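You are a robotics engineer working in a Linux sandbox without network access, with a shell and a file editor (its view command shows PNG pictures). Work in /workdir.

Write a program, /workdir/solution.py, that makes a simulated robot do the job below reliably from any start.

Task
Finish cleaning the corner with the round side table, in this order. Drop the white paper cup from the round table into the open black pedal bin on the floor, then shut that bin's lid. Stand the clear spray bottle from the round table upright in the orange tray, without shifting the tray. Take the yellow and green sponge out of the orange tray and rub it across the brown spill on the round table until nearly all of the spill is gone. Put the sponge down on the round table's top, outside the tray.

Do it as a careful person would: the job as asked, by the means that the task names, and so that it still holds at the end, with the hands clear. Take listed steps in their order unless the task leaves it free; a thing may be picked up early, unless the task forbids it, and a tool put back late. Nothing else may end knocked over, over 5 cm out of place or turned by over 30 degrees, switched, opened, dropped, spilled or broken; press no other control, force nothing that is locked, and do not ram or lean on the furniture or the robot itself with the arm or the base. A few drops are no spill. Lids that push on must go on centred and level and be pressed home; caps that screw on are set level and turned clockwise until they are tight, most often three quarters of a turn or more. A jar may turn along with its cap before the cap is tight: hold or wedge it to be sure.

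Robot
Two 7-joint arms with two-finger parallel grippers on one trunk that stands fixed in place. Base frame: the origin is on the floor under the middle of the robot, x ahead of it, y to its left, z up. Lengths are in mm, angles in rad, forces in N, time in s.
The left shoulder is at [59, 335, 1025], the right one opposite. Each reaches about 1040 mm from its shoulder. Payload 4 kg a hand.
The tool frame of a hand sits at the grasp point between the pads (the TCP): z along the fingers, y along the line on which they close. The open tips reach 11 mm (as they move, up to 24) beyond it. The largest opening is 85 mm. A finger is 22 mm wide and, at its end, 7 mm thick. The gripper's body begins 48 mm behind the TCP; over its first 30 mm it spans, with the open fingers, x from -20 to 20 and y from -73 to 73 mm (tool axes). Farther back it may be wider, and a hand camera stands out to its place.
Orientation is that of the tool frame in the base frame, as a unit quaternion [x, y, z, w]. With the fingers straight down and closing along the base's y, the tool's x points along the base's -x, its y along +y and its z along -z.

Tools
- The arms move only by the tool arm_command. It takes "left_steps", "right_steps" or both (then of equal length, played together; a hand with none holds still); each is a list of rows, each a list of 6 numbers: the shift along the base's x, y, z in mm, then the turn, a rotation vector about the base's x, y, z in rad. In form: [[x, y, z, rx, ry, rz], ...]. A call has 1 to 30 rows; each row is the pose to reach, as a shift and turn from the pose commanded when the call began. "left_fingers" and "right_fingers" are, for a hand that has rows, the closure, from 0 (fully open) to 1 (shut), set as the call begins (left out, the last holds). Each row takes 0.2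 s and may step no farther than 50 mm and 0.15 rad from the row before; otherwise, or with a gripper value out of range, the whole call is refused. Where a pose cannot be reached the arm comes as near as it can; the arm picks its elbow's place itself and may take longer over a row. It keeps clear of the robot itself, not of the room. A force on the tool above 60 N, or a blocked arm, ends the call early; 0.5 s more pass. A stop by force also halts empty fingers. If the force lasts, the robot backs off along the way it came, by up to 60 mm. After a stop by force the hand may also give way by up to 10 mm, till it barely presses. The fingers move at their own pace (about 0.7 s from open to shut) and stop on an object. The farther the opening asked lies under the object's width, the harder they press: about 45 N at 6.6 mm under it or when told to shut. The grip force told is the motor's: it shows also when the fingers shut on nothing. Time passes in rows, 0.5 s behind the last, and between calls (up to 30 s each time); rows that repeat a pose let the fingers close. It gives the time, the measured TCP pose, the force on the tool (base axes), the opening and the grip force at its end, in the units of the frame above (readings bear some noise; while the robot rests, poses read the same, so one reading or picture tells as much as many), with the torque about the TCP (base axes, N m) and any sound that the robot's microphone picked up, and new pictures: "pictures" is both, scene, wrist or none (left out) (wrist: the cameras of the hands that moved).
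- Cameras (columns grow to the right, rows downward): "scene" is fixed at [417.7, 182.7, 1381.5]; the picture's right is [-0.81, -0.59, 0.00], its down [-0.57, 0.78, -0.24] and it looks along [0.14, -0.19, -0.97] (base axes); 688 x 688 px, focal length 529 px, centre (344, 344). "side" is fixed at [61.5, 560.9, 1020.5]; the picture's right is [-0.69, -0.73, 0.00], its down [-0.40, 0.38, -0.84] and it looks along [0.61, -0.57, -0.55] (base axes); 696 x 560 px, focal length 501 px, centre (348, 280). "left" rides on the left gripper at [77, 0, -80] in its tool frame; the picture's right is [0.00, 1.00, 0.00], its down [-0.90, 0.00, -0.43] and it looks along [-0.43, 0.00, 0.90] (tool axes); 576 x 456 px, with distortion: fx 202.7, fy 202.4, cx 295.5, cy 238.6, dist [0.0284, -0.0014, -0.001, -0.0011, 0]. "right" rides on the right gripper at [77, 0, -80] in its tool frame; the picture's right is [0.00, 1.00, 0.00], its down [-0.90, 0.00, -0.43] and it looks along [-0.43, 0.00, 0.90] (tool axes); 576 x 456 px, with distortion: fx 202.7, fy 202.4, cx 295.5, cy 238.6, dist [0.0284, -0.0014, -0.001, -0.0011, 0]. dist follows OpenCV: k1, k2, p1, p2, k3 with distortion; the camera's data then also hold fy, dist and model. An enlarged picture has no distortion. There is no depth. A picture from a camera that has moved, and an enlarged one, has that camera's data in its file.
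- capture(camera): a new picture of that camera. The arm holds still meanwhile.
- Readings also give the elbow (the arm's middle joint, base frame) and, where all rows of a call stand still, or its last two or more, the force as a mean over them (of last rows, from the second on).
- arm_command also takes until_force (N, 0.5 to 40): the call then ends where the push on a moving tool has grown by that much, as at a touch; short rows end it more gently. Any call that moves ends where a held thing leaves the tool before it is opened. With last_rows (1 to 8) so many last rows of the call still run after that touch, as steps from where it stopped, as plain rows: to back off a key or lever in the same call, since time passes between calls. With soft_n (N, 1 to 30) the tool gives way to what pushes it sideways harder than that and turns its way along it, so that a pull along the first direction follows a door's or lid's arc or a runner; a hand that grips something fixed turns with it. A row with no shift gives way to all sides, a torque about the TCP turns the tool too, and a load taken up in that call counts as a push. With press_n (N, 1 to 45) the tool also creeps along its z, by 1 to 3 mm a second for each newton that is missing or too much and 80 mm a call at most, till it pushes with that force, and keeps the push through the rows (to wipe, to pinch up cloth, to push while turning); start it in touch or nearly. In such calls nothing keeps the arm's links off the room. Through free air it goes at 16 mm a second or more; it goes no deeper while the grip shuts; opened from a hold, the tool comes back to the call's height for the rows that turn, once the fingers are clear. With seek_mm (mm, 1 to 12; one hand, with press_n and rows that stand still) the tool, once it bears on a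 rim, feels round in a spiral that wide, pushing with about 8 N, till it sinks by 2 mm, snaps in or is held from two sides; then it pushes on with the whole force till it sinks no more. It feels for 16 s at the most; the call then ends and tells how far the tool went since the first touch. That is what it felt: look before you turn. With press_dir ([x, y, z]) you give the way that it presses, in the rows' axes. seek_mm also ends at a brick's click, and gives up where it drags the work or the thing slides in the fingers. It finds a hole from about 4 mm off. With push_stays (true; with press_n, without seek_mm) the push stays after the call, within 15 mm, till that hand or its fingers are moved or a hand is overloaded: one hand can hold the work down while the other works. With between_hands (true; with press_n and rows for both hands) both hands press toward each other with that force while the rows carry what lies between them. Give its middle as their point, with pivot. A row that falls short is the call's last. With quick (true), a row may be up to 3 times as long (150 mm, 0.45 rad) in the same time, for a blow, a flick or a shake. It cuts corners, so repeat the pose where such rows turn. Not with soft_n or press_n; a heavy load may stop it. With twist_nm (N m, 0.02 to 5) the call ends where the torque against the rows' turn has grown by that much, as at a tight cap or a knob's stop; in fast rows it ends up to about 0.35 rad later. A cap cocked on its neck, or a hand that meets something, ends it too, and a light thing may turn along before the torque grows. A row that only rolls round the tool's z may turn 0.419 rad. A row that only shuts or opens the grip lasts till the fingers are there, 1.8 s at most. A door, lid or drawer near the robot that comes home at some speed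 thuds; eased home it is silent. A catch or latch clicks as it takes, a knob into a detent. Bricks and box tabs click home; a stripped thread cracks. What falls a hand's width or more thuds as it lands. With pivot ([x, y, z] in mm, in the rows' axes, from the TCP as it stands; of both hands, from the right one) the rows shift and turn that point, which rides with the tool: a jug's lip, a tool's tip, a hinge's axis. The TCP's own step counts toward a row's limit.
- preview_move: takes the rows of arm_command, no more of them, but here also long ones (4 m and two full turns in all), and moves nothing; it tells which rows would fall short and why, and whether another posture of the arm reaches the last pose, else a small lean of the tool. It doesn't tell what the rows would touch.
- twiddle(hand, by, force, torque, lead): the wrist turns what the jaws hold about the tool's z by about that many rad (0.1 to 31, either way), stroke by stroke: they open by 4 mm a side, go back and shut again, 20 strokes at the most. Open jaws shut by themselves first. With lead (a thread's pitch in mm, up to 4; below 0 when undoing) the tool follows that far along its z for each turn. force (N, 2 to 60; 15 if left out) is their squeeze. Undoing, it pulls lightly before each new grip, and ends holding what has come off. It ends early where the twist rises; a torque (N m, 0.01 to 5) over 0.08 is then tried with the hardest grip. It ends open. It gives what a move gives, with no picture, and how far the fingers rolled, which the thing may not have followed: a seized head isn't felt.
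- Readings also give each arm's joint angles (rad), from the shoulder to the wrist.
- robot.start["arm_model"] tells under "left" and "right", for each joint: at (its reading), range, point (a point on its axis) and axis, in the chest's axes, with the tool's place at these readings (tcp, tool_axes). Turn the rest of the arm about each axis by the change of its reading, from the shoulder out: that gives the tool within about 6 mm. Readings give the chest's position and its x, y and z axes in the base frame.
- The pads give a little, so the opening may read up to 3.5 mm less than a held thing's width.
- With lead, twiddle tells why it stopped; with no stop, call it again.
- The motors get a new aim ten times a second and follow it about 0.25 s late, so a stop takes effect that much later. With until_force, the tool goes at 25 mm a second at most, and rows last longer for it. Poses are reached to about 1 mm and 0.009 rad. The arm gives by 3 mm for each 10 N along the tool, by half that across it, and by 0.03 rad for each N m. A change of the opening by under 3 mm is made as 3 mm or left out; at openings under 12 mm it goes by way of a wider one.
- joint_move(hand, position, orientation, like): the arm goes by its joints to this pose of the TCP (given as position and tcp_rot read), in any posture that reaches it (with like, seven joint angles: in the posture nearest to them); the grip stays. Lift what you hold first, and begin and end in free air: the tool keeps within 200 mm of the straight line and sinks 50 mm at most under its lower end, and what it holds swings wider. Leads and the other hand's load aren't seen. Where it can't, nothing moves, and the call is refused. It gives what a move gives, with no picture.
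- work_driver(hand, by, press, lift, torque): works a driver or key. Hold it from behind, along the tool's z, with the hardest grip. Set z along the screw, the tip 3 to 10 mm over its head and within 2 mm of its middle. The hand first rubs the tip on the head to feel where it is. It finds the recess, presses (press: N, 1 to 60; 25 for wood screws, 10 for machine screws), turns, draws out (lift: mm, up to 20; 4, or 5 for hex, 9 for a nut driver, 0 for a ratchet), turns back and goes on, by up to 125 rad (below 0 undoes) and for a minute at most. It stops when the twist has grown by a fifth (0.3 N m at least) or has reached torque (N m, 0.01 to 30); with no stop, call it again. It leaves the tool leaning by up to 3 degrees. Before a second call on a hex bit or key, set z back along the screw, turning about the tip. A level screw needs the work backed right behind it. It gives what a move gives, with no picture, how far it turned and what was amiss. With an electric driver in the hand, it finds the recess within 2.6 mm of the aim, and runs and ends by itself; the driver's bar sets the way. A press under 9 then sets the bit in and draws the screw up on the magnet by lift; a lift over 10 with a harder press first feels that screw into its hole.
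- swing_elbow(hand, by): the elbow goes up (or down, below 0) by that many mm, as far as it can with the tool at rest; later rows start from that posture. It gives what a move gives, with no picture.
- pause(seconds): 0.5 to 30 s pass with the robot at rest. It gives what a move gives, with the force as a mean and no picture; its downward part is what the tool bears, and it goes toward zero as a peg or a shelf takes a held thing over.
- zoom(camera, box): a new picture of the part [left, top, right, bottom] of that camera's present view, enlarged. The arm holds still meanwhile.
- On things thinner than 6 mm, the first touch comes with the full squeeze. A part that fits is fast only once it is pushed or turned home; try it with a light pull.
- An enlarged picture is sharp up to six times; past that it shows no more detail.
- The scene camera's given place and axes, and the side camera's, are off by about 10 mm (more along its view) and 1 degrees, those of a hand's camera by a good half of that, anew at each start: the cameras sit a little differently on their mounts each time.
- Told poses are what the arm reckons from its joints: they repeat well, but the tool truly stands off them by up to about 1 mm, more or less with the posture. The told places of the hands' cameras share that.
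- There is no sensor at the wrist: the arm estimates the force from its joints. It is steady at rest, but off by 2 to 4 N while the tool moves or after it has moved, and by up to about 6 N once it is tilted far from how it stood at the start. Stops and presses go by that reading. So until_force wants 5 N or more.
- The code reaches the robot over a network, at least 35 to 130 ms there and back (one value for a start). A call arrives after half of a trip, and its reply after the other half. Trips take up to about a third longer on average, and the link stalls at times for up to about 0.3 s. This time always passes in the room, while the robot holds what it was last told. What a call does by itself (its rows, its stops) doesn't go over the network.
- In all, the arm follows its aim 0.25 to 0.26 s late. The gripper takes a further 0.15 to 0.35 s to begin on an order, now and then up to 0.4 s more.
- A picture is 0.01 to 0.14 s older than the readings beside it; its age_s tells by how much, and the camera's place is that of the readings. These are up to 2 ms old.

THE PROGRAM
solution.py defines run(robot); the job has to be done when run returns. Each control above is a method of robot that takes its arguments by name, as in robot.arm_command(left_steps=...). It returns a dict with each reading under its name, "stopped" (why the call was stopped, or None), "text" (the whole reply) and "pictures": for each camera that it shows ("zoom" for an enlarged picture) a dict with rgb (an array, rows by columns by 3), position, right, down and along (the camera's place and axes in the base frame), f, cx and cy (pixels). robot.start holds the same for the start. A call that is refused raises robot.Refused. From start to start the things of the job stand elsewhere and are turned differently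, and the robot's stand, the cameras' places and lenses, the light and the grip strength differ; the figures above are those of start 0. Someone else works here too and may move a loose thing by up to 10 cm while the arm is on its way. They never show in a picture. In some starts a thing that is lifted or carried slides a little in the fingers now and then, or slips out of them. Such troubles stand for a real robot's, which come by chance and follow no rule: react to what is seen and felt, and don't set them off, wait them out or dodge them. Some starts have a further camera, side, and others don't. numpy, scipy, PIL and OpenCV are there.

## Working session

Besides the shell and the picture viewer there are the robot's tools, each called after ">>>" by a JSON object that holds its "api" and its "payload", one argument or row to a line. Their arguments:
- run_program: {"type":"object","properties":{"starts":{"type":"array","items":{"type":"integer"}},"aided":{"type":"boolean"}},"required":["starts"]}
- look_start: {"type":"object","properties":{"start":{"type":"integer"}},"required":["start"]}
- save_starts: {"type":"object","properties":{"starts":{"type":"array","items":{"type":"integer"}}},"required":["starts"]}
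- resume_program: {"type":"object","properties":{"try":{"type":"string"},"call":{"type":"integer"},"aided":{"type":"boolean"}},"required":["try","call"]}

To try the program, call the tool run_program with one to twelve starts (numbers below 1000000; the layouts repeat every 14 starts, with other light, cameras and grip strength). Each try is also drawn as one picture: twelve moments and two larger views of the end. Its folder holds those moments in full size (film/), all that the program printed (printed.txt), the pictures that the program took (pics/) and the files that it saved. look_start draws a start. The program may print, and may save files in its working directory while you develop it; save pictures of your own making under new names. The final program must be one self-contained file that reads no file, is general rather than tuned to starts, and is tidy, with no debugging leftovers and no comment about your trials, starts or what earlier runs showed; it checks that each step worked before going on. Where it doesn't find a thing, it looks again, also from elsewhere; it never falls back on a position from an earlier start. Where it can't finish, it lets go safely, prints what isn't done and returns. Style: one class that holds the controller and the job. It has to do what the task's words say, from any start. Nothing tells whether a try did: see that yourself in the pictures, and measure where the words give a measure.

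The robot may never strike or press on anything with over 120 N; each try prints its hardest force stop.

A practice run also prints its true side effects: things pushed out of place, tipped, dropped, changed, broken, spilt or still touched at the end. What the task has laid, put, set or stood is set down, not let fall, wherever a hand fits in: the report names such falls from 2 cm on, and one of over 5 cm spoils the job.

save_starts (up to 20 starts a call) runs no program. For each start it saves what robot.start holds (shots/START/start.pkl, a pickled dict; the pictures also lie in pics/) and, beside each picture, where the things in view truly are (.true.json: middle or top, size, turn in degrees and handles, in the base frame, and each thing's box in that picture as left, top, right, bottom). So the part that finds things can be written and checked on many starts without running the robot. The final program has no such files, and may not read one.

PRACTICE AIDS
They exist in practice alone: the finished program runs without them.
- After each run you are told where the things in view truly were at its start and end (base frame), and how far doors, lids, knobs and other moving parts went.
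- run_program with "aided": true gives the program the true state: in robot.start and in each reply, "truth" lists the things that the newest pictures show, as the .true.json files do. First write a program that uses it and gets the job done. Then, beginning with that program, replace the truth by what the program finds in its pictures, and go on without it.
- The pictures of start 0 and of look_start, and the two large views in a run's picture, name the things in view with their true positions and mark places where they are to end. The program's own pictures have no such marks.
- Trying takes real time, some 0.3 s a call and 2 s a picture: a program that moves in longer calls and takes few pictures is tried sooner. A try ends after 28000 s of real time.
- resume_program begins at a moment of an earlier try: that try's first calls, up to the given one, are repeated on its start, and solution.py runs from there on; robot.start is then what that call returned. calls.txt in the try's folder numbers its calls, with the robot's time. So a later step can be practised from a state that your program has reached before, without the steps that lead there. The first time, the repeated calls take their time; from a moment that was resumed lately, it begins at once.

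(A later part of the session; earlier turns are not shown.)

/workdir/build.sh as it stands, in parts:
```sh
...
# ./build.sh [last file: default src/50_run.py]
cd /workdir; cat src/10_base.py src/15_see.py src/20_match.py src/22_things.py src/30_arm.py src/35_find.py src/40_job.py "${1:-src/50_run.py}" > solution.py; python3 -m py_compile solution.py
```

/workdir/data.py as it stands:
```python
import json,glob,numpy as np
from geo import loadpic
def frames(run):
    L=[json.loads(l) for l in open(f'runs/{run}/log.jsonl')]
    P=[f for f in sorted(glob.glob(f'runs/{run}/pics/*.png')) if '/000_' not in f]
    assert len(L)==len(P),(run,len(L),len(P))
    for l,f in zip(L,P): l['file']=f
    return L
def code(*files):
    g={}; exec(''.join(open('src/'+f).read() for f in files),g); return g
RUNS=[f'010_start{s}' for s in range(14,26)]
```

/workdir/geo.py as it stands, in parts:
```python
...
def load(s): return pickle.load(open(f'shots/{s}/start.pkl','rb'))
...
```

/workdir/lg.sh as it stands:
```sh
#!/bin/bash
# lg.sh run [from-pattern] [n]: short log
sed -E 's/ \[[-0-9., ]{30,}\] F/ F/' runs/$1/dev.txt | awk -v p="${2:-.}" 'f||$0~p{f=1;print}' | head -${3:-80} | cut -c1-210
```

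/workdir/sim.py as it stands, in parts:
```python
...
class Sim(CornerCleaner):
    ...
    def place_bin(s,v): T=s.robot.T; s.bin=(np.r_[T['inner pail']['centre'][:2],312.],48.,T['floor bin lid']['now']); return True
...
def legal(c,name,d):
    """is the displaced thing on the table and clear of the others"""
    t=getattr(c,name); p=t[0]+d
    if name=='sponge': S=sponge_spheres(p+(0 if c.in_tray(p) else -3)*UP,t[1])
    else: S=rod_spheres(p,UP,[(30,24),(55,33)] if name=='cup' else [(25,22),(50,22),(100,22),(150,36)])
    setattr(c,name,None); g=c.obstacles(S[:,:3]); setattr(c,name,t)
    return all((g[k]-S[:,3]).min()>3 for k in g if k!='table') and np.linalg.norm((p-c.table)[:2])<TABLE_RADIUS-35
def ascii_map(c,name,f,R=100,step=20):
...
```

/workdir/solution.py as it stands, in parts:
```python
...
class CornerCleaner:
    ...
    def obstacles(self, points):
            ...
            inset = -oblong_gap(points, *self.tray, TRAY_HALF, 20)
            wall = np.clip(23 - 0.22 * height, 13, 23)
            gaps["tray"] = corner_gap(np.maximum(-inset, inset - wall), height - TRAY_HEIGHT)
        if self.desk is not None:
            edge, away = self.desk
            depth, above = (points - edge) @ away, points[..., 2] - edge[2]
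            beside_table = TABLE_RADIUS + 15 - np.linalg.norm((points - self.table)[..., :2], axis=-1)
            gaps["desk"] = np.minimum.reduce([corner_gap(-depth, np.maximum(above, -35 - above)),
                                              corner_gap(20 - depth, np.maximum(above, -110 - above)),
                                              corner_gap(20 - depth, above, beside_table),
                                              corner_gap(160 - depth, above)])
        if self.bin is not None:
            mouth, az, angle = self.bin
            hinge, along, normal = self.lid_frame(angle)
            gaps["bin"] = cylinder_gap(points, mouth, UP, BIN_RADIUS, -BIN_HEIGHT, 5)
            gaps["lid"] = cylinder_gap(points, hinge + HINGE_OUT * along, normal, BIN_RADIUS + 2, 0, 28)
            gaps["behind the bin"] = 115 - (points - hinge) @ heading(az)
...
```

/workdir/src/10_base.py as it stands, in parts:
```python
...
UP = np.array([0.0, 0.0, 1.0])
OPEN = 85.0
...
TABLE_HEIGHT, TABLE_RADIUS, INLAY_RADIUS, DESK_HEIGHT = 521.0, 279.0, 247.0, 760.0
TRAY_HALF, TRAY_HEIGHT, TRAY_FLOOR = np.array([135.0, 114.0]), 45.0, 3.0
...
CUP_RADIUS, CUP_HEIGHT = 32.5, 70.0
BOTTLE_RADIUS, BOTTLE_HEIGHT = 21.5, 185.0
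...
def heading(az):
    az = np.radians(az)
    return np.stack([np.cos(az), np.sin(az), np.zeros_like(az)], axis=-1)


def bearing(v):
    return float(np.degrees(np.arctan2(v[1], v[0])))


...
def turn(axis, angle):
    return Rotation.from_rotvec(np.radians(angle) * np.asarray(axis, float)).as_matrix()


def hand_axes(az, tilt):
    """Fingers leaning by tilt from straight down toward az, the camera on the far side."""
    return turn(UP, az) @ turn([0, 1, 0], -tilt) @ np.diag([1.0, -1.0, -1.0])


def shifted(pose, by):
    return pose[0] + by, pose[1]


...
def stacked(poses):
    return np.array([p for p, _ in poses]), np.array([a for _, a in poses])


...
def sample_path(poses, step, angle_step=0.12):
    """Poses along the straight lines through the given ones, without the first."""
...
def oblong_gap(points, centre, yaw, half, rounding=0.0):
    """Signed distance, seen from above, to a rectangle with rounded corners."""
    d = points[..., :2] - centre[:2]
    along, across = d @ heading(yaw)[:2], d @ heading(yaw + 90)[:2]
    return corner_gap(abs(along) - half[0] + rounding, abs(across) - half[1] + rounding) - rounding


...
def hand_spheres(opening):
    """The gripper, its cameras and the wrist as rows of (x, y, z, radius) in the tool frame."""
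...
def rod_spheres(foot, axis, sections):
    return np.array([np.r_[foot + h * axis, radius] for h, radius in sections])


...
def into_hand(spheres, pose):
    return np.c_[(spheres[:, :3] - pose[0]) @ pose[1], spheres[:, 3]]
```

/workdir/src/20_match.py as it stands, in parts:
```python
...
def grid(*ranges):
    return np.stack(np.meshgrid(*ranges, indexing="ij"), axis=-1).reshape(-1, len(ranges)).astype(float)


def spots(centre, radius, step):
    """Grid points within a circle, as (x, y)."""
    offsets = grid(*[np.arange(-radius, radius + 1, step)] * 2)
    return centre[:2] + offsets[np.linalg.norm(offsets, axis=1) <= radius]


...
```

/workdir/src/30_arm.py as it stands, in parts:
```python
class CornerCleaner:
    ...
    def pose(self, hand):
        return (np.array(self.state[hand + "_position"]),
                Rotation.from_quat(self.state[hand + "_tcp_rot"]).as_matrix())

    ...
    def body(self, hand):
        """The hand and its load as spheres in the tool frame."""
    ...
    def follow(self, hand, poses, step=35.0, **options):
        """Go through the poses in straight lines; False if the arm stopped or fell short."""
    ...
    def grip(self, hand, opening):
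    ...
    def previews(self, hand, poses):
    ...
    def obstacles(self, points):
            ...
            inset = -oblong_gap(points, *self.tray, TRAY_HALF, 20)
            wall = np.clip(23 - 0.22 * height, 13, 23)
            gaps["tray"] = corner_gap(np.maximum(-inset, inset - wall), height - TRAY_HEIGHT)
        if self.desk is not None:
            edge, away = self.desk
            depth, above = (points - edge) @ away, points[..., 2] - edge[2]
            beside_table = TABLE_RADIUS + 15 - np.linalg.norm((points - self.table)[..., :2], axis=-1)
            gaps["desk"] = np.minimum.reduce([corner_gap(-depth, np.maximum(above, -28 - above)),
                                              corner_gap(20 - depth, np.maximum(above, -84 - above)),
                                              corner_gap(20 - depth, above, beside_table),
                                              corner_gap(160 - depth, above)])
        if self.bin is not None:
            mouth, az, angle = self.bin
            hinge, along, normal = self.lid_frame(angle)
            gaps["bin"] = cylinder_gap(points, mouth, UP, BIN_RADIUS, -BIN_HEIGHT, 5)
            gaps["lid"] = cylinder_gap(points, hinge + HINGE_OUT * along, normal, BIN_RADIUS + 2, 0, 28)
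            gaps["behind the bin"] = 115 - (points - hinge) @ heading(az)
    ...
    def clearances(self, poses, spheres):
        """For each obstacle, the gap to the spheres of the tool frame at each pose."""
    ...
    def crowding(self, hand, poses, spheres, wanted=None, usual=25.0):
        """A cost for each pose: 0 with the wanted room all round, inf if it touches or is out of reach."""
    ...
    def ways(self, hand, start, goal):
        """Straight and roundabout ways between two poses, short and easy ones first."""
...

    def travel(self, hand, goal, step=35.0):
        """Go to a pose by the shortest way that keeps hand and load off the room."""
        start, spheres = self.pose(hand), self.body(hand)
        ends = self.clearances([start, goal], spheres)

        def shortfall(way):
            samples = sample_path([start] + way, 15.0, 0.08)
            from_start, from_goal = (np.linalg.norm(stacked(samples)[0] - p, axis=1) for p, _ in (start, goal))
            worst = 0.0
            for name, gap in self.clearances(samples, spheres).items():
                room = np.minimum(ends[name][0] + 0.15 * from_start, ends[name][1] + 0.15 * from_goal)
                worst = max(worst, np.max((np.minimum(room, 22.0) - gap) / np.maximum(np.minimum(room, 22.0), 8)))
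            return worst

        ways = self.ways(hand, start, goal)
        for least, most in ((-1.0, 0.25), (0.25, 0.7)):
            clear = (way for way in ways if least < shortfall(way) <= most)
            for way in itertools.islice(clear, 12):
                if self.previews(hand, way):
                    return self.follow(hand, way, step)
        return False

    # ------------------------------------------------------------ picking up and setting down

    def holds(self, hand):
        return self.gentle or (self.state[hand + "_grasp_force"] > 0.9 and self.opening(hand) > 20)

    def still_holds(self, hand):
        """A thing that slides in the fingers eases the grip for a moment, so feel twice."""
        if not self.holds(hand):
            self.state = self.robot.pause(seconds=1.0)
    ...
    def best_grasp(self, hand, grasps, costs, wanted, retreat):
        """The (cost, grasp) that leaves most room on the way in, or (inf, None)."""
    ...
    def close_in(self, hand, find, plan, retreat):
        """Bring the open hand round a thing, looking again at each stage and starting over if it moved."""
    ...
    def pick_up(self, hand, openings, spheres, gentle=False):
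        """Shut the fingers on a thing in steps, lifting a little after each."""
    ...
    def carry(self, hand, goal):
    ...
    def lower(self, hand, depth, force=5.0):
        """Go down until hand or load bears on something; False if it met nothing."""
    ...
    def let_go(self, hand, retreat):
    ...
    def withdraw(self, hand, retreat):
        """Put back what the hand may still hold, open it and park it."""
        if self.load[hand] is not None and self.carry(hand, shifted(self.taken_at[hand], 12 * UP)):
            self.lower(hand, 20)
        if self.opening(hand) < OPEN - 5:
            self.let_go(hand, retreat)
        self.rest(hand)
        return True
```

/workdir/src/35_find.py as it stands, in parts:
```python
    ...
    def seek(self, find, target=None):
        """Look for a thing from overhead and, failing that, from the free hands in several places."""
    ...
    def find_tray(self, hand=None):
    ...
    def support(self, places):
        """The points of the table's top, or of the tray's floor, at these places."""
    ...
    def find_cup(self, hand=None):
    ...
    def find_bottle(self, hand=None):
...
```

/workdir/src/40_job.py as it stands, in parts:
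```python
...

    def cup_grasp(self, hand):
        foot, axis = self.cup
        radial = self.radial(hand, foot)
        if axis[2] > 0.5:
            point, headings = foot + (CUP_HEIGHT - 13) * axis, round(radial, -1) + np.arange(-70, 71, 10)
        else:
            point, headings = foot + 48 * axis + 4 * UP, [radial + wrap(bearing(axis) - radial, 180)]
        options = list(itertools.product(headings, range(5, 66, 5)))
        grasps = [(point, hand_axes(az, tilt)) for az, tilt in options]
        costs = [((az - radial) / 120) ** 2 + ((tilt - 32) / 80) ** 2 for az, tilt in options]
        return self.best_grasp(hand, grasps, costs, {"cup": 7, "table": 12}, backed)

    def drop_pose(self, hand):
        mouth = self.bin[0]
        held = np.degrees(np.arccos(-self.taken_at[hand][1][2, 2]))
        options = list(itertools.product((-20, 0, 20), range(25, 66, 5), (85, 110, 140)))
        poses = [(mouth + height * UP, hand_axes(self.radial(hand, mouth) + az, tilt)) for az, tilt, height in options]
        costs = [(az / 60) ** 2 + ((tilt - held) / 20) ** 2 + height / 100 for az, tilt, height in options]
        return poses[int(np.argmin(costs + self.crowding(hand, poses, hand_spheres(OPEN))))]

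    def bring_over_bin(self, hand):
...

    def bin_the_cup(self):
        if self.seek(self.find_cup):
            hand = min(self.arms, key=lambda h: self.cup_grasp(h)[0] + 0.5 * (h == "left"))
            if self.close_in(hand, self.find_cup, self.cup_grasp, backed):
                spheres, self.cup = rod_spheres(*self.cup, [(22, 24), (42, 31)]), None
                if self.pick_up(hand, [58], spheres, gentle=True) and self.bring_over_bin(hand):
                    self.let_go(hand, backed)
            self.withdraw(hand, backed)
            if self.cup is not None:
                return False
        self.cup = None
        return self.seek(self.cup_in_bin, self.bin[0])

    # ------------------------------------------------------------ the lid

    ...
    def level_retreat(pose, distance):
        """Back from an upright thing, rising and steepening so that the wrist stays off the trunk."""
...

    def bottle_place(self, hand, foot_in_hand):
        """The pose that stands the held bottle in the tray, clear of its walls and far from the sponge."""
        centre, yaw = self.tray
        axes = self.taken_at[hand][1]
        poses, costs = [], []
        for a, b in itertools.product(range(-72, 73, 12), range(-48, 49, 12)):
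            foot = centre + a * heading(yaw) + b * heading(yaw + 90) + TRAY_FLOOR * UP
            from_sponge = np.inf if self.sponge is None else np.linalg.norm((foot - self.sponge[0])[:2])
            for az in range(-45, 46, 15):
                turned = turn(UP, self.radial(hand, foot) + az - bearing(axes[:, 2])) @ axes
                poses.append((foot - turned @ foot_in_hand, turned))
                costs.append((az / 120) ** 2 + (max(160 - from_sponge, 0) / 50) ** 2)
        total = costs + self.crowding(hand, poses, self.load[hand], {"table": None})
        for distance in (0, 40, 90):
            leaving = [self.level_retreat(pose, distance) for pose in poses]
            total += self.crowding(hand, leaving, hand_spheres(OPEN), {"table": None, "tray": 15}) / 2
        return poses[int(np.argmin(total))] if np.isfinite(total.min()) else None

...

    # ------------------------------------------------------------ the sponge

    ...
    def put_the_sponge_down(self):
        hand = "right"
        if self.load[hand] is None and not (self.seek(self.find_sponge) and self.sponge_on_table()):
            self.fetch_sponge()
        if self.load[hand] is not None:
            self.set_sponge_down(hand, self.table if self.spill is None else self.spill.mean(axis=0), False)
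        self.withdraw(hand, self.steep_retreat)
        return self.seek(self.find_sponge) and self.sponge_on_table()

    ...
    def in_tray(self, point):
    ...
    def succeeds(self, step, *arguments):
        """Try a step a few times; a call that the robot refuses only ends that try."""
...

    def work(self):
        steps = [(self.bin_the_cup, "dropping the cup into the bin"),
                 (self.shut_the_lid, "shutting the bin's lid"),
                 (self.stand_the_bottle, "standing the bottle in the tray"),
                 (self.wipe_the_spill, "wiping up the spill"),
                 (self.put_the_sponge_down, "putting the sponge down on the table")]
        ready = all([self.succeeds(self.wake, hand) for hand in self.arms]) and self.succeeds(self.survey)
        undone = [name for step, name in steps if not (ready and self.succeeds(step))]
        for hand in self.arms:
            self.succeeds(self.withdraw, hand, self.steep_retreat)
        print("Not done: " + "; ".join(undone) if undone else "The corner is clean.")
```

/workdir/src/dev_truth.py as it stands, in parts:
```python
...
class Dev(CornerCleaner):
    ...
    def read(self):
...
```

```bash
cd /workdir; cat > t15.py <<'E'
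from sim import *
c=Sim(2); h='right'
c.cup=(np.array([773,-241.4,521.]),UP); c.bottle=(np.array([707.4,-295,521.]),UP)
c.desk=(c.desk[0],c.desk[1])
print(c.close_in(h,lambda h:True,c.cup_grasp,backed)); p=c.pose(h); print(p[0],bearing(p[1][:,2]),np.degrees(np.arccos(-p[1][2,2])))
S=rod_spheres(*c.cup,[(22,24),(42,31)]); c.cup=None; c.taken_at[h]=p; c.load[h]=into_hand(S,p); c.gentle=True; c.grip(h,58)
for lift in (4,8):
    c.follow(h,[shifted(c.pose(h),lift*UP)])
    goal=c.drop_pose(h); start=c.pose(h); sp=c.body(h); ends=c.clearances([start,goal],sp); print({k:v.round(1) for k,v in ends.items()})
    res=[]
    for way in c.ways(h,start,goal):
        samples = sample_path([start] + way, 15.0, 0.08)
        fs,fg = (np.linalg.norm(stacked(samples)[0] - p, axis=1) for p, _ in (start, goal)); w={}
        for name, gap in c.clearances(samples, sp).items():
            room = np.minimum(np.minimum(ends[name][0] + 0.15 * fs, ends[name][1] + 0.15 * fg),22); w[name]=np.max((room-gap)/np.maximum(room,8))
        k=max(w,key=w.get); res.append((round(w[k],2),k))
    print(sorted(res)[:6])
E
python3 t15.py; sed -i 's/-84 - above/-110 - above/' src/30_arm.py; python3 t15.py;  sed -i 's/-110 - above/-84 - above/' src/30_arm.py
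```

```text
True
[ 772.75756032 -241.43568297  577.95025806] -59.99218404829262 49.98684390439209
{'table': array([  2. , 120.3]), 'tray': array([ 30. , 145.1]), 'desk': array([ 30., 465.]), 'bin': array([405.7,  21. ]), 'lid': array([404.4, 116.3]), 'behind the bin': array([377.3, 222.9]), 'bottle': array([ 16.5, 413.1]), 'trigger': array([ 19.4, 401. ]), 'sponge': array([159.5, 199.5])}
[(np.float64(0.72), 'table'), (np.float64(0.72), 'table'), (np.float64(0.73), 'table'), (np.float64(0.73), 'table'), (np.float64(0.73), 'table'), (np.float64(0.73), 'table')]
{'table': array([  9.9, 120.3]), 'tray': array([ 36.4, 145.1]), 'desk': array([ 26.3, 465. ]), 'bin': array([411.3,  21. ]), 'lid': array([408.7, 116.3]), 'behind the bin': array([377.3, 222.9]), 'bottle': array([ 16.5, 413.1]), 'trigger': array([ 15.9, 401. ]), 'sponge': array([163.1, 199.5])}
[(np.float64(0.49), 'table'), (np.float64(0.49), 'table'), (np.float64(0.49), 'table'), (np.float64(0.49), 'table'), (np.float64(0.56), 'tray'), (np.float64(0.57), 'tray')]
True
[ 772.75756032 -241.43568297  577.95025806] -59.99218404829262 49.98684390439209
{'table': array([  2. , 120.3]), 'tray': array([ 30. , 145.1]), 'desk': array([ 30., 465.]), 'bin': array([405.7,  21. ]), 'lid': array([404.4, 116.3]), 'behind the bin': array([377.3, 222.9]), 'bottle': array([ 16.5, 413.1]), 'trigger': array([ 19.4, 401. ]), 'sponge': array([159.5, 199.5])}
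[(np.float64(0.72), 'table'), (np.float64(0.72), 'table'), (np.float64(0.73), 'table'), (np.float64(0.73), 'table'), (np.float64(0.73), 'table'), (np.float64(0.73), 'table')]
{'table': array([  9.9, 120.3]), 'tray': array([ 36.4, 145.1]), 'desk': array([ 26.3, 465. ]), 'bin': array([411.3,  21. ]), 'lid': array([408.7, 116.3]), 'behind the bin': array([377.3, 222.9]), 'bottle': array([ 16.5, 413.1]), 'trigger': array([ 15.9, 401. ]), 'sponge': array([163.1, 199.5])}
[(np.float64(0.49), 'table'), (np.float64(0.49), 'table'), (np.float64(0.49), 'table'), (np.float64(0.49), 'table'), (np.float64(0.56), 'tray'), (np.float64(0.57), 'tray')]
```

```bash
cd /workdir; python3 - <<'E'
import re
p='src/30_arm.py'; s=open(p).read()
old=s[s.index("    def travel(self"):s.index("    # ------------------------------------------------------------ picking up")]
new='''    def way_out(self, hand, pose, spheres):
        """Short steps from a pose in a tight place, each toward where there is more room."""
        steps, path = 10 * grid(*[(0, 1, -1)] * 3), [pose]
        while len(path) < 20:
            best = np.argmin(self.crowding(hand, [shifted(path[-1], step) for step in steps], spheres, usual=45.0))
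            if best == 0:
                break
            path.append(shifted(path[-1], steps[best]))
        return path

    def clear_ways(self, hand, goal):
        """Ways to a pose that keep hand and load off the room, the narrow ones last."""
        start, spheres = self.pose(hand), self.body(hand)
        ends = self.clearances([start, goal], spheres)

        def shortfall(way):
            samples = sample_path([start] + way, 15.0, 0.08)
            from_start, from_goal = (np.linalg.norm(stacked(samples)[0] - p, axis=1) for p, _ in (start, goal))
            worst = 0.0
            for name, gap in self.clearances(samples, spheres).items():
                room = np.minimum(ends[name][0] + 0.15 * from_start, ends[name][1] + 0.15 * from_goal)
                worst = max(worst, np.max((np.minimum(room, 22.0) - gap) / np.clip(room, 8.0, 22.0)))
            return worst

        narrow = []
        for winding in (False, True):
            out, back = (self.way_out(hand, pose, spheres) if winding else [pose] for pose in (start, goal))
            for middle in self.ways(hand, out[-1], back[-1]):
                way = out[1:] + middle + back[-2::-1]
                lack = shortfall(way)
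                if lack <= 0.25:
                    yield way
                elif lack <= 0.7:
                    narrow.append((lack, way))
        yield from (way for _, way in sorted(narrow, key=lambda pair: pair[0]))

    def travel(self, hand, goal, step=35.0):
        """Go to a pose by the first clear way that the arm can take."""
        for way in itertools.islice(self.clear_ways(hand, goal), 24):
            if self.previews(hand, way):
                return self.follow(hand, way, step)
        return False

'''
s=s.replace(old,new); open(p,'w').write(s)
p='src/40_job.py'; s=open(p).read()
s=s.replace("options = list(itertools.product(headings, range(5, 66, 5)))","options = list(itertools.product(headings, range(5, 81, 5)))")
open(p,'w').write(s)
E
cat > t14.py <<'E'
from sim import *
for st in (2,):
    c=Sim(st); print(st,c.room(c.cup[0])); ascii_map(c,'cup',lambda: min(c.cup_grasp(h)[0] for h in c.arms))
    def f(k):
        g=c.cup_grasp('right')[1]
        return np.inf if g is None else (-bearing(g[1][:,2])/10 if k else np.degrees(np.arccos(-g[1][2,2]))/10)
    ascii_map(c,'cup',lambda:f(0));ascii_map(c,'cup',lambda:f(1))
E
python3 t14.py
```

```text
2 (25, -132)
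  125                        X                    
  105          1.1 1.6   X   X   X   X   X        
   85      0.8 0.7 0.7 2.0   X   X   X   X   X    
   65      0.4 0.5 0.6 1.1   X   X   X   .   .    
   45      0.7 0.5 0.4 0.8   X   X   .   .   .    
   25    .   .   . 0.6 0.5 1.0   X   .   .   .   .
    5        .   .   X 0.5 0.5   X   .   .   .    
  -15        .   . 1.1 0.4 0.1 0.3   .   .   .    
  -35        .   . 0.1 0.1 0.0 0.0 0.1 0.1   .    
  -55            . 0.1 0.0 0.0 0.0 0.0 0.0        
  -75                      0.0                    
  125                        X                    
  105          7.5 7.0   X   X   X   X   X        
   85      7.0 7.0 7.0 7.5   X   X   X   X   X    
   65      6.0 6.0 6.0 6.0   X   X   X   .   .    
   45      5.5 5.0 5.5 6.0   X   X   .   .   .    
   25    .   .   . 4.5 5.5 5.0   X   .   .   .   .
    5        .   .   X 3.5 4.0   X   .   .   .    
  -15        .   . 7.5 5.0 3.5 4.5   .   .   .    
  -35        .   . 1.5 5.5 4.0 4.0 5.0 5.5   .    
  -55            . 1.5 3.5 4.5 3.5 4.0 4.5        
  -75                      3.5                    
  125                        X                    
  105          3.0 4.0   X   X   X   X   X        
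   85      3.0 3.0 4.0 4.0   X   X   X   X   X    
   65      3.0 4.0 4.0 5.0   X   X   X   .   .    
   45      3.0 4.0 4.0 5.0   X   X   .   .   .    
   25    .   .   . 5.0 5.0 6.0   X   .   .   .   .
    5        .   .   X 6.0 6.0   X   .   .   .    
  -15        .   .-0.0 3.0 5.0 6.0   .   .   .    
  -35        .   .-3.0 1.0 3.0 5.0 5.0 4.0   .    
  -55            .-2.0 1.0 1.0 2.0 3.0 2.0        
  -75                     -0.0                    
```

```bash
cd /workdir; cat > t14.py <<'E'
from sim import *
for st in (2,):
    c=Sim(st); b=c.bottle
    def f(foot):
        c.bottle=foot; r=c.cup_grasp('right')[0]; c.bottle=b; return r
    ascii_map(c,'cup',lambda:f(None))
    for p in ((-200,-110),(-160,-90)):
        print(p); ascii_map(c,'cup',lambda:f((c.table+p[0]*U+p[1]*V,UP)))
E
python3 t14.py
```

```text
  125                        X                    
  105          1.0 0.8 0.6 0.6 0.6 0.6 0.6        
   85      0.8 0.6 0.5 0.3 0.3 0.3 0.3 0.4 0.6    
   65      0.4 0.4 0.3 0.2 0.2 0.2 0.2   .   .    
   45      0.7 0.5 0.4 0.1 0.1 0.1   .   .   .    
   25    .   .   . 0.3 0.1 0.1 0.1   .   .   .   .
    5        .   . 0.2 0.0 0.0 0.0   .   .   .    
  -15        .   . 0.0 0.0 0.0 0.0   .   .   .    
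  -35        .   . 0.0 0.0 0.0 0.0 0.0 0.0   .    
  -55            . 0.0 0.0 0.0 0.0 0.0 0.0        
  -75                      0.0                    
(-200, -110)
  125                        X                    
  105          1.4 0.8 0.7 0.6 0.6 0.6 0.7        
   85      1.1 1.0 0.5 0.3 0.3 0.3 0.3 0.4 1.0    
   65      0.6 0.5 0.3 0.2 0.2 0.2 0.2   .   .    
   45      1.2 1.1 0.5 0.1 0.1 0.1   .   .   .    
   25    .   .   . 0.3 0.1 0.1 0.1   .   .   .   .
    5        .   . 0.2 0.0 0.0 0.0   .   .   .    
  -15        .   . 0.0 0.0 0.0 0.0   .   .   .    
  -35        .   . 0.0 0.0 0.0 0.0 0.0 0.0   .    
  -55            . 0.0 0.0 0.0 0.0 0.0 0.0        
  -75                      0.0                    
(-160, -90)
  125                        X                    
  105          1.4 0.9 0.7 0.6 0.6 0.6 0.7        
   85      1.3 1.0 0.5 0.4 0.3 0.3 0.3 0.4 0.6    
   65      0.8 0.6 0.3 0.2 0.2 0.2 0.2   .   .    
   45        X 2.0 0.5 0.1 0.1 0.1   .   .   .    
   25    .   .   . 0.3 0.1 0.1 0.1   .   .   .   .
    5        .   . 0.2 0.0 0.0 0.0   .   .   .    
  -15        .   . 0.0 0.0 0.0 0.0   .   .   .    
  -35        .   . 0.1 0.0 0.0 0.0 0.0 0.0   .    
  -55            . 0.2 0.1 0.0 0.0 0.0 0.0        
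  -75                      0.1                    
```

```bash
cd /workdir; python3 - <<'E'
import glob,re
for d in sorted(glob.glob('runs/01[045]_start*')):
    L=open(d+'/dev.txt').read().split('\n'); o=[]
    def z(l): return int(re.search(r'\[\s*(-?\d+)\s+(-?\d+)\s+(-?\d+)\]',l).group(3))
    def w(l): return re.search(r' w ([0-9.]+ [0-9.]+)',l).group(1).replace(' ','/')
    for l in L:
        if not l or l[0] not in 'lr': continue
        who=l.split()[3]
        if 'grip/pick_up/stand' in who: o.append(f'B{z(l)} {w(l)}')
        if who.startswith('lower/bring_into'): o.append(f'->{z(l)} {w(l)}')
        if 'grip/pick_up/take' in who and float(w(l).split('/')[0])<50: o.append(f'S{l[0]}{z(l)}')
        if who.startswith(('lower/rub','lower/set_sp')): o.append(f'{z(l)}')
        if 'carry' in who and 'bring_over_bin' not in who and float(w(l).split('/')[0])>55: o.append('c'+w(l))
    print(d[5:],' '.join(o))
E
```

```text
010_start14 c55.2/2.1 B605 40.8/15.9 ->608 40.8/15.8 Sl563 561 Sr564 558 559 559 558
010_start15 c55.2/2.1 B604 40.8/17.1 ->608 40.8/17.3 Sl565 563 Sr565 561 558 558 556
010_start16 B605 40.8/11.4 ->612 40.8/10.9 Sl564 561 Sr564 560 560 559 559
010_start17 B605 40.3/25.7 ->619 40.3/24.9 Sl564 562 Sr564 559 559 560 557
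010_start18 c55.3/2.1 B605 40.9/16.7 ->616 40.9/16.2 Sl563 560 Sr563 558 557 556 558
010_start19 c55.3/3.3 B604 40.9/19.5 ->607 40.9/19.7 Sl564 562 Sr564 560 561 559 559
010_start20 c55.6/2.8 B604 40.8/12.9 ->608 40.8/13.2 Sl564 564 Sr563 559 558 558 556
010_start21 c55.2/2.6 B605 40.4/24.2 ->608 40.4/23.1 Sl565 563 Sr564 560 560 560 560
010_start22 c55.1/11.1 B604 40.3/17.1 ->607 40.3/17.2 Sl564 562 Sr563 559 559 559 559
010_start23 c55.2/2.8 B604 40.3/22.8 ->607 40.3/22.4 Sl564 565 Sr563 558 559 558 557
010_start24 B604 40.8/16.5 ->602 40.8/17.3 Sl563 562 Sr564 560 558 559 559
010_start25 B606 40.7/13.5 ->608 40.7/12.6 Sl564 562 Sr563 556 557 559 558
014_start28 c58.8/0.9 B605 42.0/15.0 ->608 42.0/15.0 Sl563 562 Sr563 558 559 558 556 558
014_start30 c58.7/1.3 B606 40.7/24.6 ->609 40.3/24.4 Sl564 564 Sr564 561 558 559 559
014_start36 c58.9/1.9 B605 40.6/19.7 ->608 40.3/20.0 Sl564 562 Sr565 560 561 561 560
014_start39 c58.7/0.8 c58.7/0.7 B605 41.8/15.6 ->609 41.8/14.2 Sl563 563 Sr564 560 559 558 559
015_start100 c58.9/1.0 B606 40.8/13.9 ->608 40.8/13.2 Sl564 561 Sr564 560 560 560 559
015_start101 c57.3/0.5 B605 41.6/23.2 ->608 42.4/21.2 Sl564 562 Sr566 563 564 562 564
015_start102 c58.3/1.4 B606 41.0/39.4 ->609 41.0/38.9 Sl563 560 Sr563 560 559 559 559
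015_start103 c58.9/1.6 B605 41.6/24.8 ->607 42.5/26.9 Sl564 563 Sr564 560 560 561 559
015_start104 c58.9/1.6 B606 40.9/16.8 ->611 40.9/16.8 Sl564 562 Sr564 562 560 560 560
015_start105 c58.8/1.1 B606 41.6/21.6 ->609 40.9/15.2 Sl565 563 Sr563 560 560 559 559
015_start106 c58.8/1.6 B604 41.5/22.8 ->608 41.5/22.8 Sl563 562 Sr564 558 560 559 560
015_start107 c59.2/1.2 B605 42.0/12.6 ->608 42.0/11.6 Sl564 563 Sr564 559 559 560 559
015_start108 c58.8/1.6 B605 41.2/24.8 ->608 41.2/24.9 Sl565 564 Sr565 559 561 560 560 561
015_start109 c58.3/0.7 B606 41.5/23.4 ->609 42.5/27.0 Sl564 562 Sr564 560 560 560 560
015_start110 c59.2/1.5 B604 41.9/13.6 ->608 41.5/12.9 Sl564 561 Sr563 559 560 559 559 560
015_start111 c59.2/1.6 B605 40.9/13.5 ->608 40.9/13.4 Sl564 564 Sr564 559 558 559 558
```

```bash
cd /workdir; for s in 22 24 17 18; do echo == $s; ./lg.sh 010_start$s "grip/pick_up" 200 | grep -E "pick_up|carry|lower/bring|let_go/bin|MOVED.*(cup|bottle)|DOWN" | grep -v take_sp | grep -v "/rub" | cut -c1-150 | head -16; done
```

```text
== 22
r 59.3 1 grip/pick_up/bin_the_cup [618 -90 570] F [-1.2, -1.4, -1.6] w 64.1 0.0 ['stopped in row 1 (right hand): the held thing left the tool; the com
r 60.3 2 pick_up/bin_the_cup/st [618 -91 582] F [-0.5, -0.8, -2.0] w 51.6 18.8 
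r 61.3 27 travel/travel/carry [618 -91 600] F [-0.5, -0.8, -1.4] w 54.8 6.0 ['stopped in row 2 (right hand): the held thing left the tool; the command
r 62.5 26 travel/travel/carry [608 -66 601] F [-0.1, 0.5, 0.3] w 55.1 11.1 ['stopped in row 3 (right hand): the held thing left the tool; the commande
r 63.8 24 travel/travel/carry [607 -66 631] F [0.7, -0.5, -2.2] w 54.5 0.1 ['stopped in row 3 (right hand): the held thing left the tool; the commande
   MOVED used paper cup [619.0, -90.0, 556.0] [619.0, -78.0, 556.0] -18.0 0 
r 83.1 1 grip/pick_up/bin_the_cup [619 -78 572] F [0.5, -0.3, 0.9] w 53.6 16.0 
r 84.1 2 pick_up/bin_the_cup/st [619 -78 584] F [0.5, -0.5, -1.8] w 55.1 7.8 ['stopped in row 2 (right hand): the held thing left the tool; the comman
r 85.3 25 travel/travel/carry [590 -91 612] F [-0.2, 0.0, -2.1] w 54.8 1.3 ['stopped in row 3 (right hand): the held thing left the tool; the commande
r 91.0 24 travel/travel/carry [571 260 398] F [-0.3, 0.2, -1.6] w 53.9 0.1 ['heard: thud']
   MOVED used paper cup [619.0, -78.0, 556.0] [544.0, 122.0, 35.0] -18.0 0 
r 150.2 1 grip/pick_up/stand_the_bottle [ 703 -297  604] F [0.8, -1.9, -1.1] w 40.3 17.1 
r 151.2 2 pick_up/stand_the_bottle/st [ 703 -297  616] F [0.6, -1.7, -3.0] w 40.3 17.7 
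r 156.0 19 travel/travel/carry [910 -35 633] F [0.3, -1.7, -2.7] w 40.3 17.2 
   MOVED spray bottle [707.0, -297.0, 593.0] [915.0, -34.0, 622.0] -26.0 0 HELD
r 158.2 6 lower/bring_into_tray/stand_the_bottle [912 -35 607] F [0.7, -0.9, -1.5] w 40.3 17.2 ['stopped in row 6 (right hand): the force on the tool 
== 24
r 61.2 1 grip/pick_up/bin_the_cup [ 550 -114  572] F [-0.8, -1.0, 0.4] w 61.6 11.8 ['stopped in row 1 (right hand): the held thing left the tool; the 
r 62.8 2 pick_up/bin_the_cup/st [ 550 -114  584] F [0.4, -0.3, -1.0] w 58.3 4.2 ['stopped in row 2 (right hand): the held thing left the tool; the com
r 64.3 27 travel/travel/carry [ 518 -128  632] F [1.2, 0.6, -0.2] w 54.0 0.0 ['stopped in row 3 (right hand): the held thing left the tool; the comman
   MOVED used paper cup [550.0, -115.0, 556.0] [542.0, -117.0, 556.0] -141.0 0 
r 83.1 1 grip/pick_up/bin_the_cup [ 542 -117  572] F [-0.5, -1.1, 4.4] w 53.2 19.4 
r 83.9 2 pick_up/bin_the_cup/st [ 542 -117  583] F [0.6, -1.4, -1.9] w 57.5 1.4 ['stopped in row 2 (right hand): the held thing left the tool; the com
r 85.5 27 travel/travel/carry [ 497 -135  652] F [0.7, -0.5, -1.0] w 53.7 0.0 ['stopped in row 5 (right hand): the held thing left the tool; the comma
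   MOVED used paper cup [542.0, -117.0, 556.0] [514.0, -129.0, 556.0] -141.0 0 
r 105.3 1 grip/pick_up/bin_the_cup [ 514 -129  571] F [0.5, -0.3, 0.8] w 55.9 4.9 ['stopped in row 1 (right hand): the held thing left the tool; the c
r 106.3 2 pick_up/bin_the_cup/st [ 514 -129  584] F [1.4, -0.8, -1.1] w 54.0 2.3 
r 112.5 27 travel/travel/carry [501 260 396] F [0.1, -0.3, 0.0] w 54.0 2.0 
   MOVED used paper cup [514.0, -129.0, 556.0] [500.0, 262.0, 382.0] -108.0 2 HELD
r 114.0 1 grip/let_go/bin_the_cup [500 260 396] F [-0.1, -0.3, 0.0] w 85.3 0.0 ['heard: thud']
r 115.5 5 back_off/let_go/bin_the_cup [474 223 473] F [0.5, -0.3, -0.3] w 85.3 0.0 
   MOVED used paper cup [500.0, 262.0, 382.0] [461.0, 244.0, 79.0] -65.0 83 
r 177.2 1 grip/pick_up/stand_the_bottle [ 631 -296  604] F [1.5, -0.3, 0.5] w 40.8 16.5 
== 17
r 58.1 1 grip/pick_up/bin_the_cup [625 -79 572] F [0.1, 0.7, -0.4] w 55.7 0.1 
r 58.7 2 pick_up/bin_the_cup/st [625 -78 576] F [0.7, 1.4, 0.1] w 61.6 8.2 ['stopped in row 1 (right hand): the held thing left the tool; the commande
r 64.9 25 travel/travel/carry [571 260 397] F [0.8, -1.5, -0.3] w 54.7 2.4 
   MOVED used paper cup [625.0, -78.0, 556.0] [574.0, 263.0, 376.0] 17.0 4 HELD
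r 66.4 1 grip/let_go/bin_the_cup [571 260 397] F [0.4, -1.1, 0.0] w 85.1 0.1 ['heard: thud']
r 68.0 5 back_off/let_go/bin_the_cup [537 220 471] F [0.4, 0.0, -0.7] w 85.1 0.0 
   MOVED used paper cup [574.0, 263.0, 376.0] [529.0, 269.0, 79.0] 58.0 83 
r 128.6 1 grip/pick_up/stand_the_bottle [ 702 -297  605] F [1.6, 0.8, 3.4] w 40.3 25.7 
r 129.6 2 pick_up/stand_the_bottle/st [ 702 -297  617] F [1.9, 1.4, 1.2] w 41.3 0.2 
r 136.0 19 travel/travel/carry [909 -36 632] F [0.9, -0.2, -0.3] w 40.3 24.9 
   MOVED spray bottle [707.0, -297.0, 593.0] [915.0, -35.0, 610.0] -26.0 1 HELD
r 137.8 6 lower/bring_into_tray/stand_the_bottle [910 -36 619] F [2.8, 1.3, 2.2] w 40.3 24.9 ['stopped in row 4 (right hand): the force on the tool ch
   MOVED spray bottle [915.0, -35.0, 610.0] [916.0, -34.0, 596.0] -26.0 0 
l 165.5 9 travel/travel/carry [799  36 570] F [0.3, 0.0, -0.6] w 43.2 4.7 
r 197.8 21 travel/travel/carry [ 730 -240  566] F [1.5, 0.2, 0.4] w 43.2 4.9 
r 206.0 2 travel/travel/carry [ 756 -212  566] F [0.6, 0.2, 0.4] w 43.2 4.4 
== 18
r 57.9 1 grip/pick_up/bin_the_cup [653 -97 572] F [-0.2, 0.5, 1.9] w 55.7 3.7 
r 58.9 2 pick_up/bin_the_cup/st [653 -96 583] F [0.1, 0.1, -0.4] w 55.3 2.4 
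r 64.9 25 travel/travel/carry [608 226 397] F [-1.9, 0.3, -1.2] w 55.3 2.1 
   MOVED used paper cup [653.0, -96.0, 556.0] [608.0, 227.0, 381.0] -16.0 5 HELD
r 66.4 1 grip/let_go/bin_the_cup [607 225 397] F [0.3, 1.8, 0.2] w 84.7 0.0 ['heard: thud']
r 68.0 5 back_off/let_go/bin_the_cup [571 188 470] F [-0.5, 0.4, -1.1] w 84.7 0.1 
   MOVED used paper cup [608.0, 227.0, 381.0] [609.0, 181.0, 79.0] -3.0 83 
r 119.3 1 grip/pick_up/stand_the_bottle [ 738 -332  605] F [-1.5, 0.3, -0.1] w 40.9 16.7 
r 120.3 2 pick_up/stand_the_bottle/st [ 739 -332  616] F [-2.3, 0.1, -2.5] w 40.9 16.5 
r 124.2 15 travel/travel/carry [ 864 -123  633] F [-0.9, 1.4, -0.9] w 40.9 16.4 
   MOVED spray bottle [743.0, -332.0, 593.0] [867.0, -122.0, 613.0] -30.0 3 HELD
r 126.1 6 lower/bring_into_tray/stand_the_bottle [ 864 -124  616] F [-2.2, 1.3, -0.9] w 40.9 16.2 ['stopped in row 5 (right hand): the force on the to
   MOVED spray bottle [867.0, -122.0, 613.0] [866.0, -123.0, 596.0] -30.0 0 
l 152.0 7 travel/travel/carry [818 -15 569] F [-1.6, 2.6, 0.5] w 43.1 5.2 
r 185.9 30 travel/travel/carry [ 755 -283  607] F [-1.1, 1.7, -0.9] w 43.1 5.1 
r 186.8 2 travel/travel/carry [ 763 -281  565] F [0.2, 0.8, -0.4] w 43.1 5.2 
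```

```bash
cd /workdir; python3 - <<'E'
p='src/40_job.py'; s=open(p).read()
def sub(a,b):
    global s
    assert s.count(a)==1,a; s=s.replace(a,b)
def between(a,b,new):
    global s
    i=s.index(a); j=s.index(b,i); s=s[:i]+new+s[j:]
between("    def cup_grasp(self","    def drop_pose",'''    def cup_grasp(self, hand):
        """The grasp just under the rim, where the cup hangs in a light grip."""
        point = self.cup[0] + (CUP_HEIGHT - 13) * UP
        radial = self.radial(hand, point)
        options = list(itertools.product(round(radial, -1) + np.arange(-70, 71, 10), range(5, 81, 5)))
        grasps = [(point, hand_axes(az, tilt)) for az, tilt in options]
        costs = [((az - radial) / 120) ** 2 + ((tilt - 32) / 80) ** 2 for az, tilt in options]
        return self.best_grasp(hand, grasps, costs, {"cup": 7, "table": 12}, backed)

''')
between("    def bin_the_cup(self","    # ------------------------------------------------------------ the lid",'''    def bottle_bars_the_cup(self):
        return (self.bottle is not None and np.linalg.norm(self.bottle[0] - self.cup[0]) < 200
                and min(self.cup_grasp(hand)[0] for hand in self.arms) > 1.5)

    def bin_the_cup(self):
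        if self.seek(self.find_cup):
            if self.bottle_bars_the_cup():
                self.move_bottle(self.feet_aside)
            hand = min(self.arms, key=lambda h: self.cup_grasp(h)[0] + 0.5 * (h == "left"))
            if self.close_in(hand, self.find_cup, self.cup_grasp, backed):
                spheres, self.cup = rod_spheres(*self.cup, [(22, 24), (42, 31)]), None
                if self.pick_up(hand, [58], spheres, gentle=True) and self.bring_over_bin(hand):
                    self.let_go(hand, backed)
            self.withdraw(hand, backed)
            if self.cup is not None or self.find_cup():
                return False
        self.cup = None
        return self.seek(self.cup_in_bin, self.bin[0])

''')
between("    def bottle_place(self","    # ------------------------------------------------------------ the sponge",'''    def feet_in_tray(self):
        """Places for the bottle in the tray, with costs that keep it far from the sponge."""
        centre, yaw = self.tray
        feet = centre + grid(range(-72, 73, 12), range(-48, 49, 12), [TRAY_FLOOR]) @ turn(UP, yaw).T
        if self.sponge is None:
            return feet, np.zeros(len(feet))
        return feet, (np.maximum(160 - np.linalg.norm((feet - self.sponge[0])[:, :2], axis=1), 0) / 50) ** 2

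    def feet_aside(self):
        """Places for the bottle on the table's top, with costs that keep it far from the cup."""
        feet = self.support(spots(self.table, INLAY_RADIUS - 30, 20))
        feet = feet[oblong_gap(feet, *self.tray, TRAY_HALF) > 45]
        return feet, -np.linalg.norm(feet - self.cup[0], axis=1) / 100

    def bottle_place(self, hand, foot_in_hand, places):
        """The pose that stands the held bottle on the best of the places, with room for the hand to leave."""
        axes = self.taken_at[hand][1]
        poses, costs = [], []
        for (foot, cost), az in itertools.product(zip(*places()), range(-45, 46, 15)):
            turned = turn(UP, self.radial(hand, foot) + az - bearing(axes[:, 2])) @ axes
            poses.append((foot - turned @ foot_in_hand, turned))
            costs.append(cost + (az / 120) ** 2)
        total = costs + self.crowding(hand, poses, self.load[hand], {"table": None})
        for distance in (0, 40, 90):
            leaving = [self.level_retreat(pose, distance) for pose in poses]
            total += self.crowding(hand, leaving, hand_spheres(OPEN), {"table": None, "tray": 15}) / 2
        return poses[int(np.argmin(total))] if np.isfinite(total.min()) else None

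    def set_bottle_down(self, hand, foot_in_hand, places):
        """Bring the bottle over its place, make sure that the tray has stayed, and lower it."""
        for _ in range(3):
            place, tray = self.bottle_place(hand, foot_in_hand, places), self.tray
            if place is None or not self.carry(hand, shifted(place, 25 * UP)):
                return False
            if not (self.find_tray(hand) or self.find_tray()):
                self.carry(hand, shifted(self.level_retreat(place, 200), 80 * UP))
                self.find_tray()
            elif np.linalg.norm(self.tray[0] - tray[0]) < 10:
                return self.lower(hand, 40) and self.still_holds(hand)
        return False

    def move_bottle(self, places):
        """Stand the bottle on one of the places; True if it is seen upright afterwards."""
        hand, stands = "right", False
        if self.close_in(hand, self.find_bottle, self.bottle_grasp, self.level_retreat):
            position, axes = self.pose(hand)
            foot_in_hand = (self.bottle[0] - position) @ axes
            sections = [(h, BOTTLE_RADIUS) for h in (21, 45, 70, 100)] + [(135, 30), (160, 32)]
            spheres, self.bottle = rod_spheres(*self.bottle, sections), None
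            if self.pick_up(hand, [36], spheres) and self.set_bottle_down(hand, foot_in_hand, places):
                position, axes = self.pose(hand)
                self.bottle = (position + axes @ foot_in_hand, UP)
                self.let_go(hand, self.level_retreat)
                stands = self.find_bottle(hand)
        self.withdraw(hand, self.level_retreat)
        return stands

    def stand_the_bottle(self):
        if not self.seek(self.find_bottle):
            return False
        return self.in_tray(self.bottle[0]) or (self.move_bottle(self.feet_in_tray) and self.in_tray(self.bottle[0]))

''')
between("    def work(self","        for hand in self.arms:\n            self.succeeds(self.withdraw",'''    def work(self):
        steps = {"dropping the cup into the bin": self.bin_the_cup,
                 "shutting the bin's lid": self.shut_the_lid,
                 "standing the bottle in the tray": self.stand_the_bottle,
                 "wiping up the spill": self.wipe_the_spill,
                 "putting the sponge down on the table": self.put_the_sponge_down}
        undone = list(steps)
        if all([self.succeeds(self.wake, hand) for hand in self.arms]) and self.succeeds(self.survey):
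            for name, step in steps.items():
                if self.succeeds(step):
                    undone.remove(name)
                elif step != self.wipe_the_spill:       # the sponge is put down even if some of the spill stays
                    break
''')
open(p,'w').write(s)
p='src/30_arm.py'; s=open(p).read()
sub('''        if self.load[hand] is not None and self.carry(hand, shifted(self.taken_at[hand], 12 * UP)):
            self.lower(hand, 20)
''','''        if self.load[hand] is not None:
            self.carry(hand, shifted(self.taken_at[hand], 12 * UP))
            self.lower(hand, max(self.pose(hand)[0][2] - self.taken_at[hand][0][2], 0) + 8)
''')
open(p,'w').write(s)
E
cat > t16.py <<'E'
from sim import *
import sys
from multiprocessing import Pool
def one(a):
    st,name,d,steps=a; c=Sim(st)
    if name and not legal(c,name,d[0]*U+d[1]*V): return None
    c=Sim(st,{name:d[0]*U+d[1]*V} if name else {}); t=time.time(); pos=c.room(getattr(c,name or 'cup')[0]); res=''
    if steps[0]!='bin_the_cup': c.robot.T['used paper cup']['centre']=[500,200,50]; c.cup=None; c.robot.T['floor bin lid']['now']=0.; c.place_bin(None)
    for s in steps:
        n=0
        while n<3 and not getattr(c,s)(): n+=1
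        res+=str(n) if n<3 else 'X'
        if n==3: break
    from collections import Counter
    return st,name,pos,res,c.room(c.bottle[0]) if c.bottle else None,dict(Counter(c.log)),round(time.time()-t)
def go(cases,quiet=False):
    n=0
    with Pool(2) as P:
        for r in P.imap(one,cases):
            if r:
                n+=1
                if not quiet or r[5] or r[3].strip('0'): print(*r,flush=True)
    print(n,'cases')
if __name__=='__main__':
    go([(2,'cup',(a,b),['bin_the_cup']) for a in range(-60,101,30) for b in range(-90,91,30) if np.hypot(a,b)<=100])
E
time python3 t16.py
```

```text
2 cup (-35, -192) 0 (17, -216) {} 1
2 cup (-35, -162) 0 (17, -216) {} 1
2 cup (-35, -132) 0 (17, -216) {} 1
2 cup (-35, -102) 0 (17, -216) {} 1
2 cup (-5, -162) X (17, -216) {} 0
2 cup (-5, -132) 0 (17, -216) {} 2
2 cup (-5, -102) 0 (17, -216) {} 1
2 cup (25, -132) 0 (17, -216) {} 2
2 cup (25, -102) 0 (17, -216) {} 2
2 cup (55, -162) 0 (-198, -81) {} 1
2 cup (55, -132) 0 (-198, -81) {} 1
2 cup (55, -102) 0 (17, -216) {} 2
2 cup (55, -72) 0 (17, -216) {} 2
2 cup (55, -42) 0 (17, -216) {} 2
2 cup (85, -192) 0 (-198, -81) {} 2
2 cup (85, -162) 0 (-198, -81) {} 1
2 cup (85, -132) 0 (-198, -81) {} 1
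2 cup (85, -102) 0 (17, -216) {} 2
2 cup (85, -72) 0 (17, -216) {} 2
2 cup (115, -162) 0 (-198, -81) {} 2
2 cup (115, -132) 0 (-198, -81) {} 2
2 cup (115, -102) 0 (-198, -81) {} 2
22 cases
real	0m18.208s
user	0m34.105s
sys	0m0.233s
```

```bash
cd /workdir; cat > t17.py <<'E'
from t16 import *
rng=np.random.default_rng(int(sys.argv[1])); cases=[]
for k in range(int(sys.argv[3])):
    d=rng.uniform(40,100)*heading(rng.uniform(0,360)); st=int(rng.integers(14)); name=sys.argv[2]
    cases.append((st,name,d,['bin_the_cup'] if name=='cup' else ['stand_the_bottle','wipe_the_spill','put_the_sponge_down']))
go(cases,True)
E
time python3 t17.py 0 cup 80; time python3 t17.py 0 bottle 60; time python3 t17.py 0 sponge 100
```

```text
35 cases
25 cases
10 sponge (-94, 67) 0X (-162, 145) {} 1
5 sponge (-72, 97) 0X (-182, 51) {} 1
12 sponge (-166, 54) 0X (-21, 115) {} 1
11 sponge (-98, 94) 0X (-182, 51) {} 1
13 sponge (-112, 134) 0X (-42, 21) {} 1
5 sponge (-91, 61) 0X (-162, 145) {} 1
13 sponge (-167, 49) 0X (-21, 115) {} 1
12 sponge (-67, 76) 0X (-182, 51) {} 1
0 sponge (-69, 85) 0X (-182, 51) {} 1
13 sponge (-165, 53) 0X (-21, 115) {} 1
12 sponge (-85, 109) 0X (-182, 51) {} 1
3 sponge (-97, 65) 0X (-162, 145) {} 1
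0 sponge (-78, 132) 0X (-182, 51) {} 1
11 sponge (-134, 37) 0X (-21, 115) {} 1
8 sponge (-69, 121) 0X (-182, 51) {} 1
11 sponge (-129, 39) 0X (-21, 115) {} 1
10 sponge (-83, 67) 0X (-162, 145) {} 1
1 sponge (-75, 129) 0X (-182, 51) {} 1
7 sponge (-86, 98) 0X (-182, 51) {} 1
1 sponge (-86, 78) 0X (-162, 145) {} 1
11 sponge (-91, 91) 0X (-182, 51) {} 1
35 cases
real	0m14.917s
user	0m28.865s
sys	0m0.262s

real	1m8.106s
user	2m9.638s
sys	0m0.405s

real	0m43.060s
user	1m22.860s
sys	0m0.367s
```

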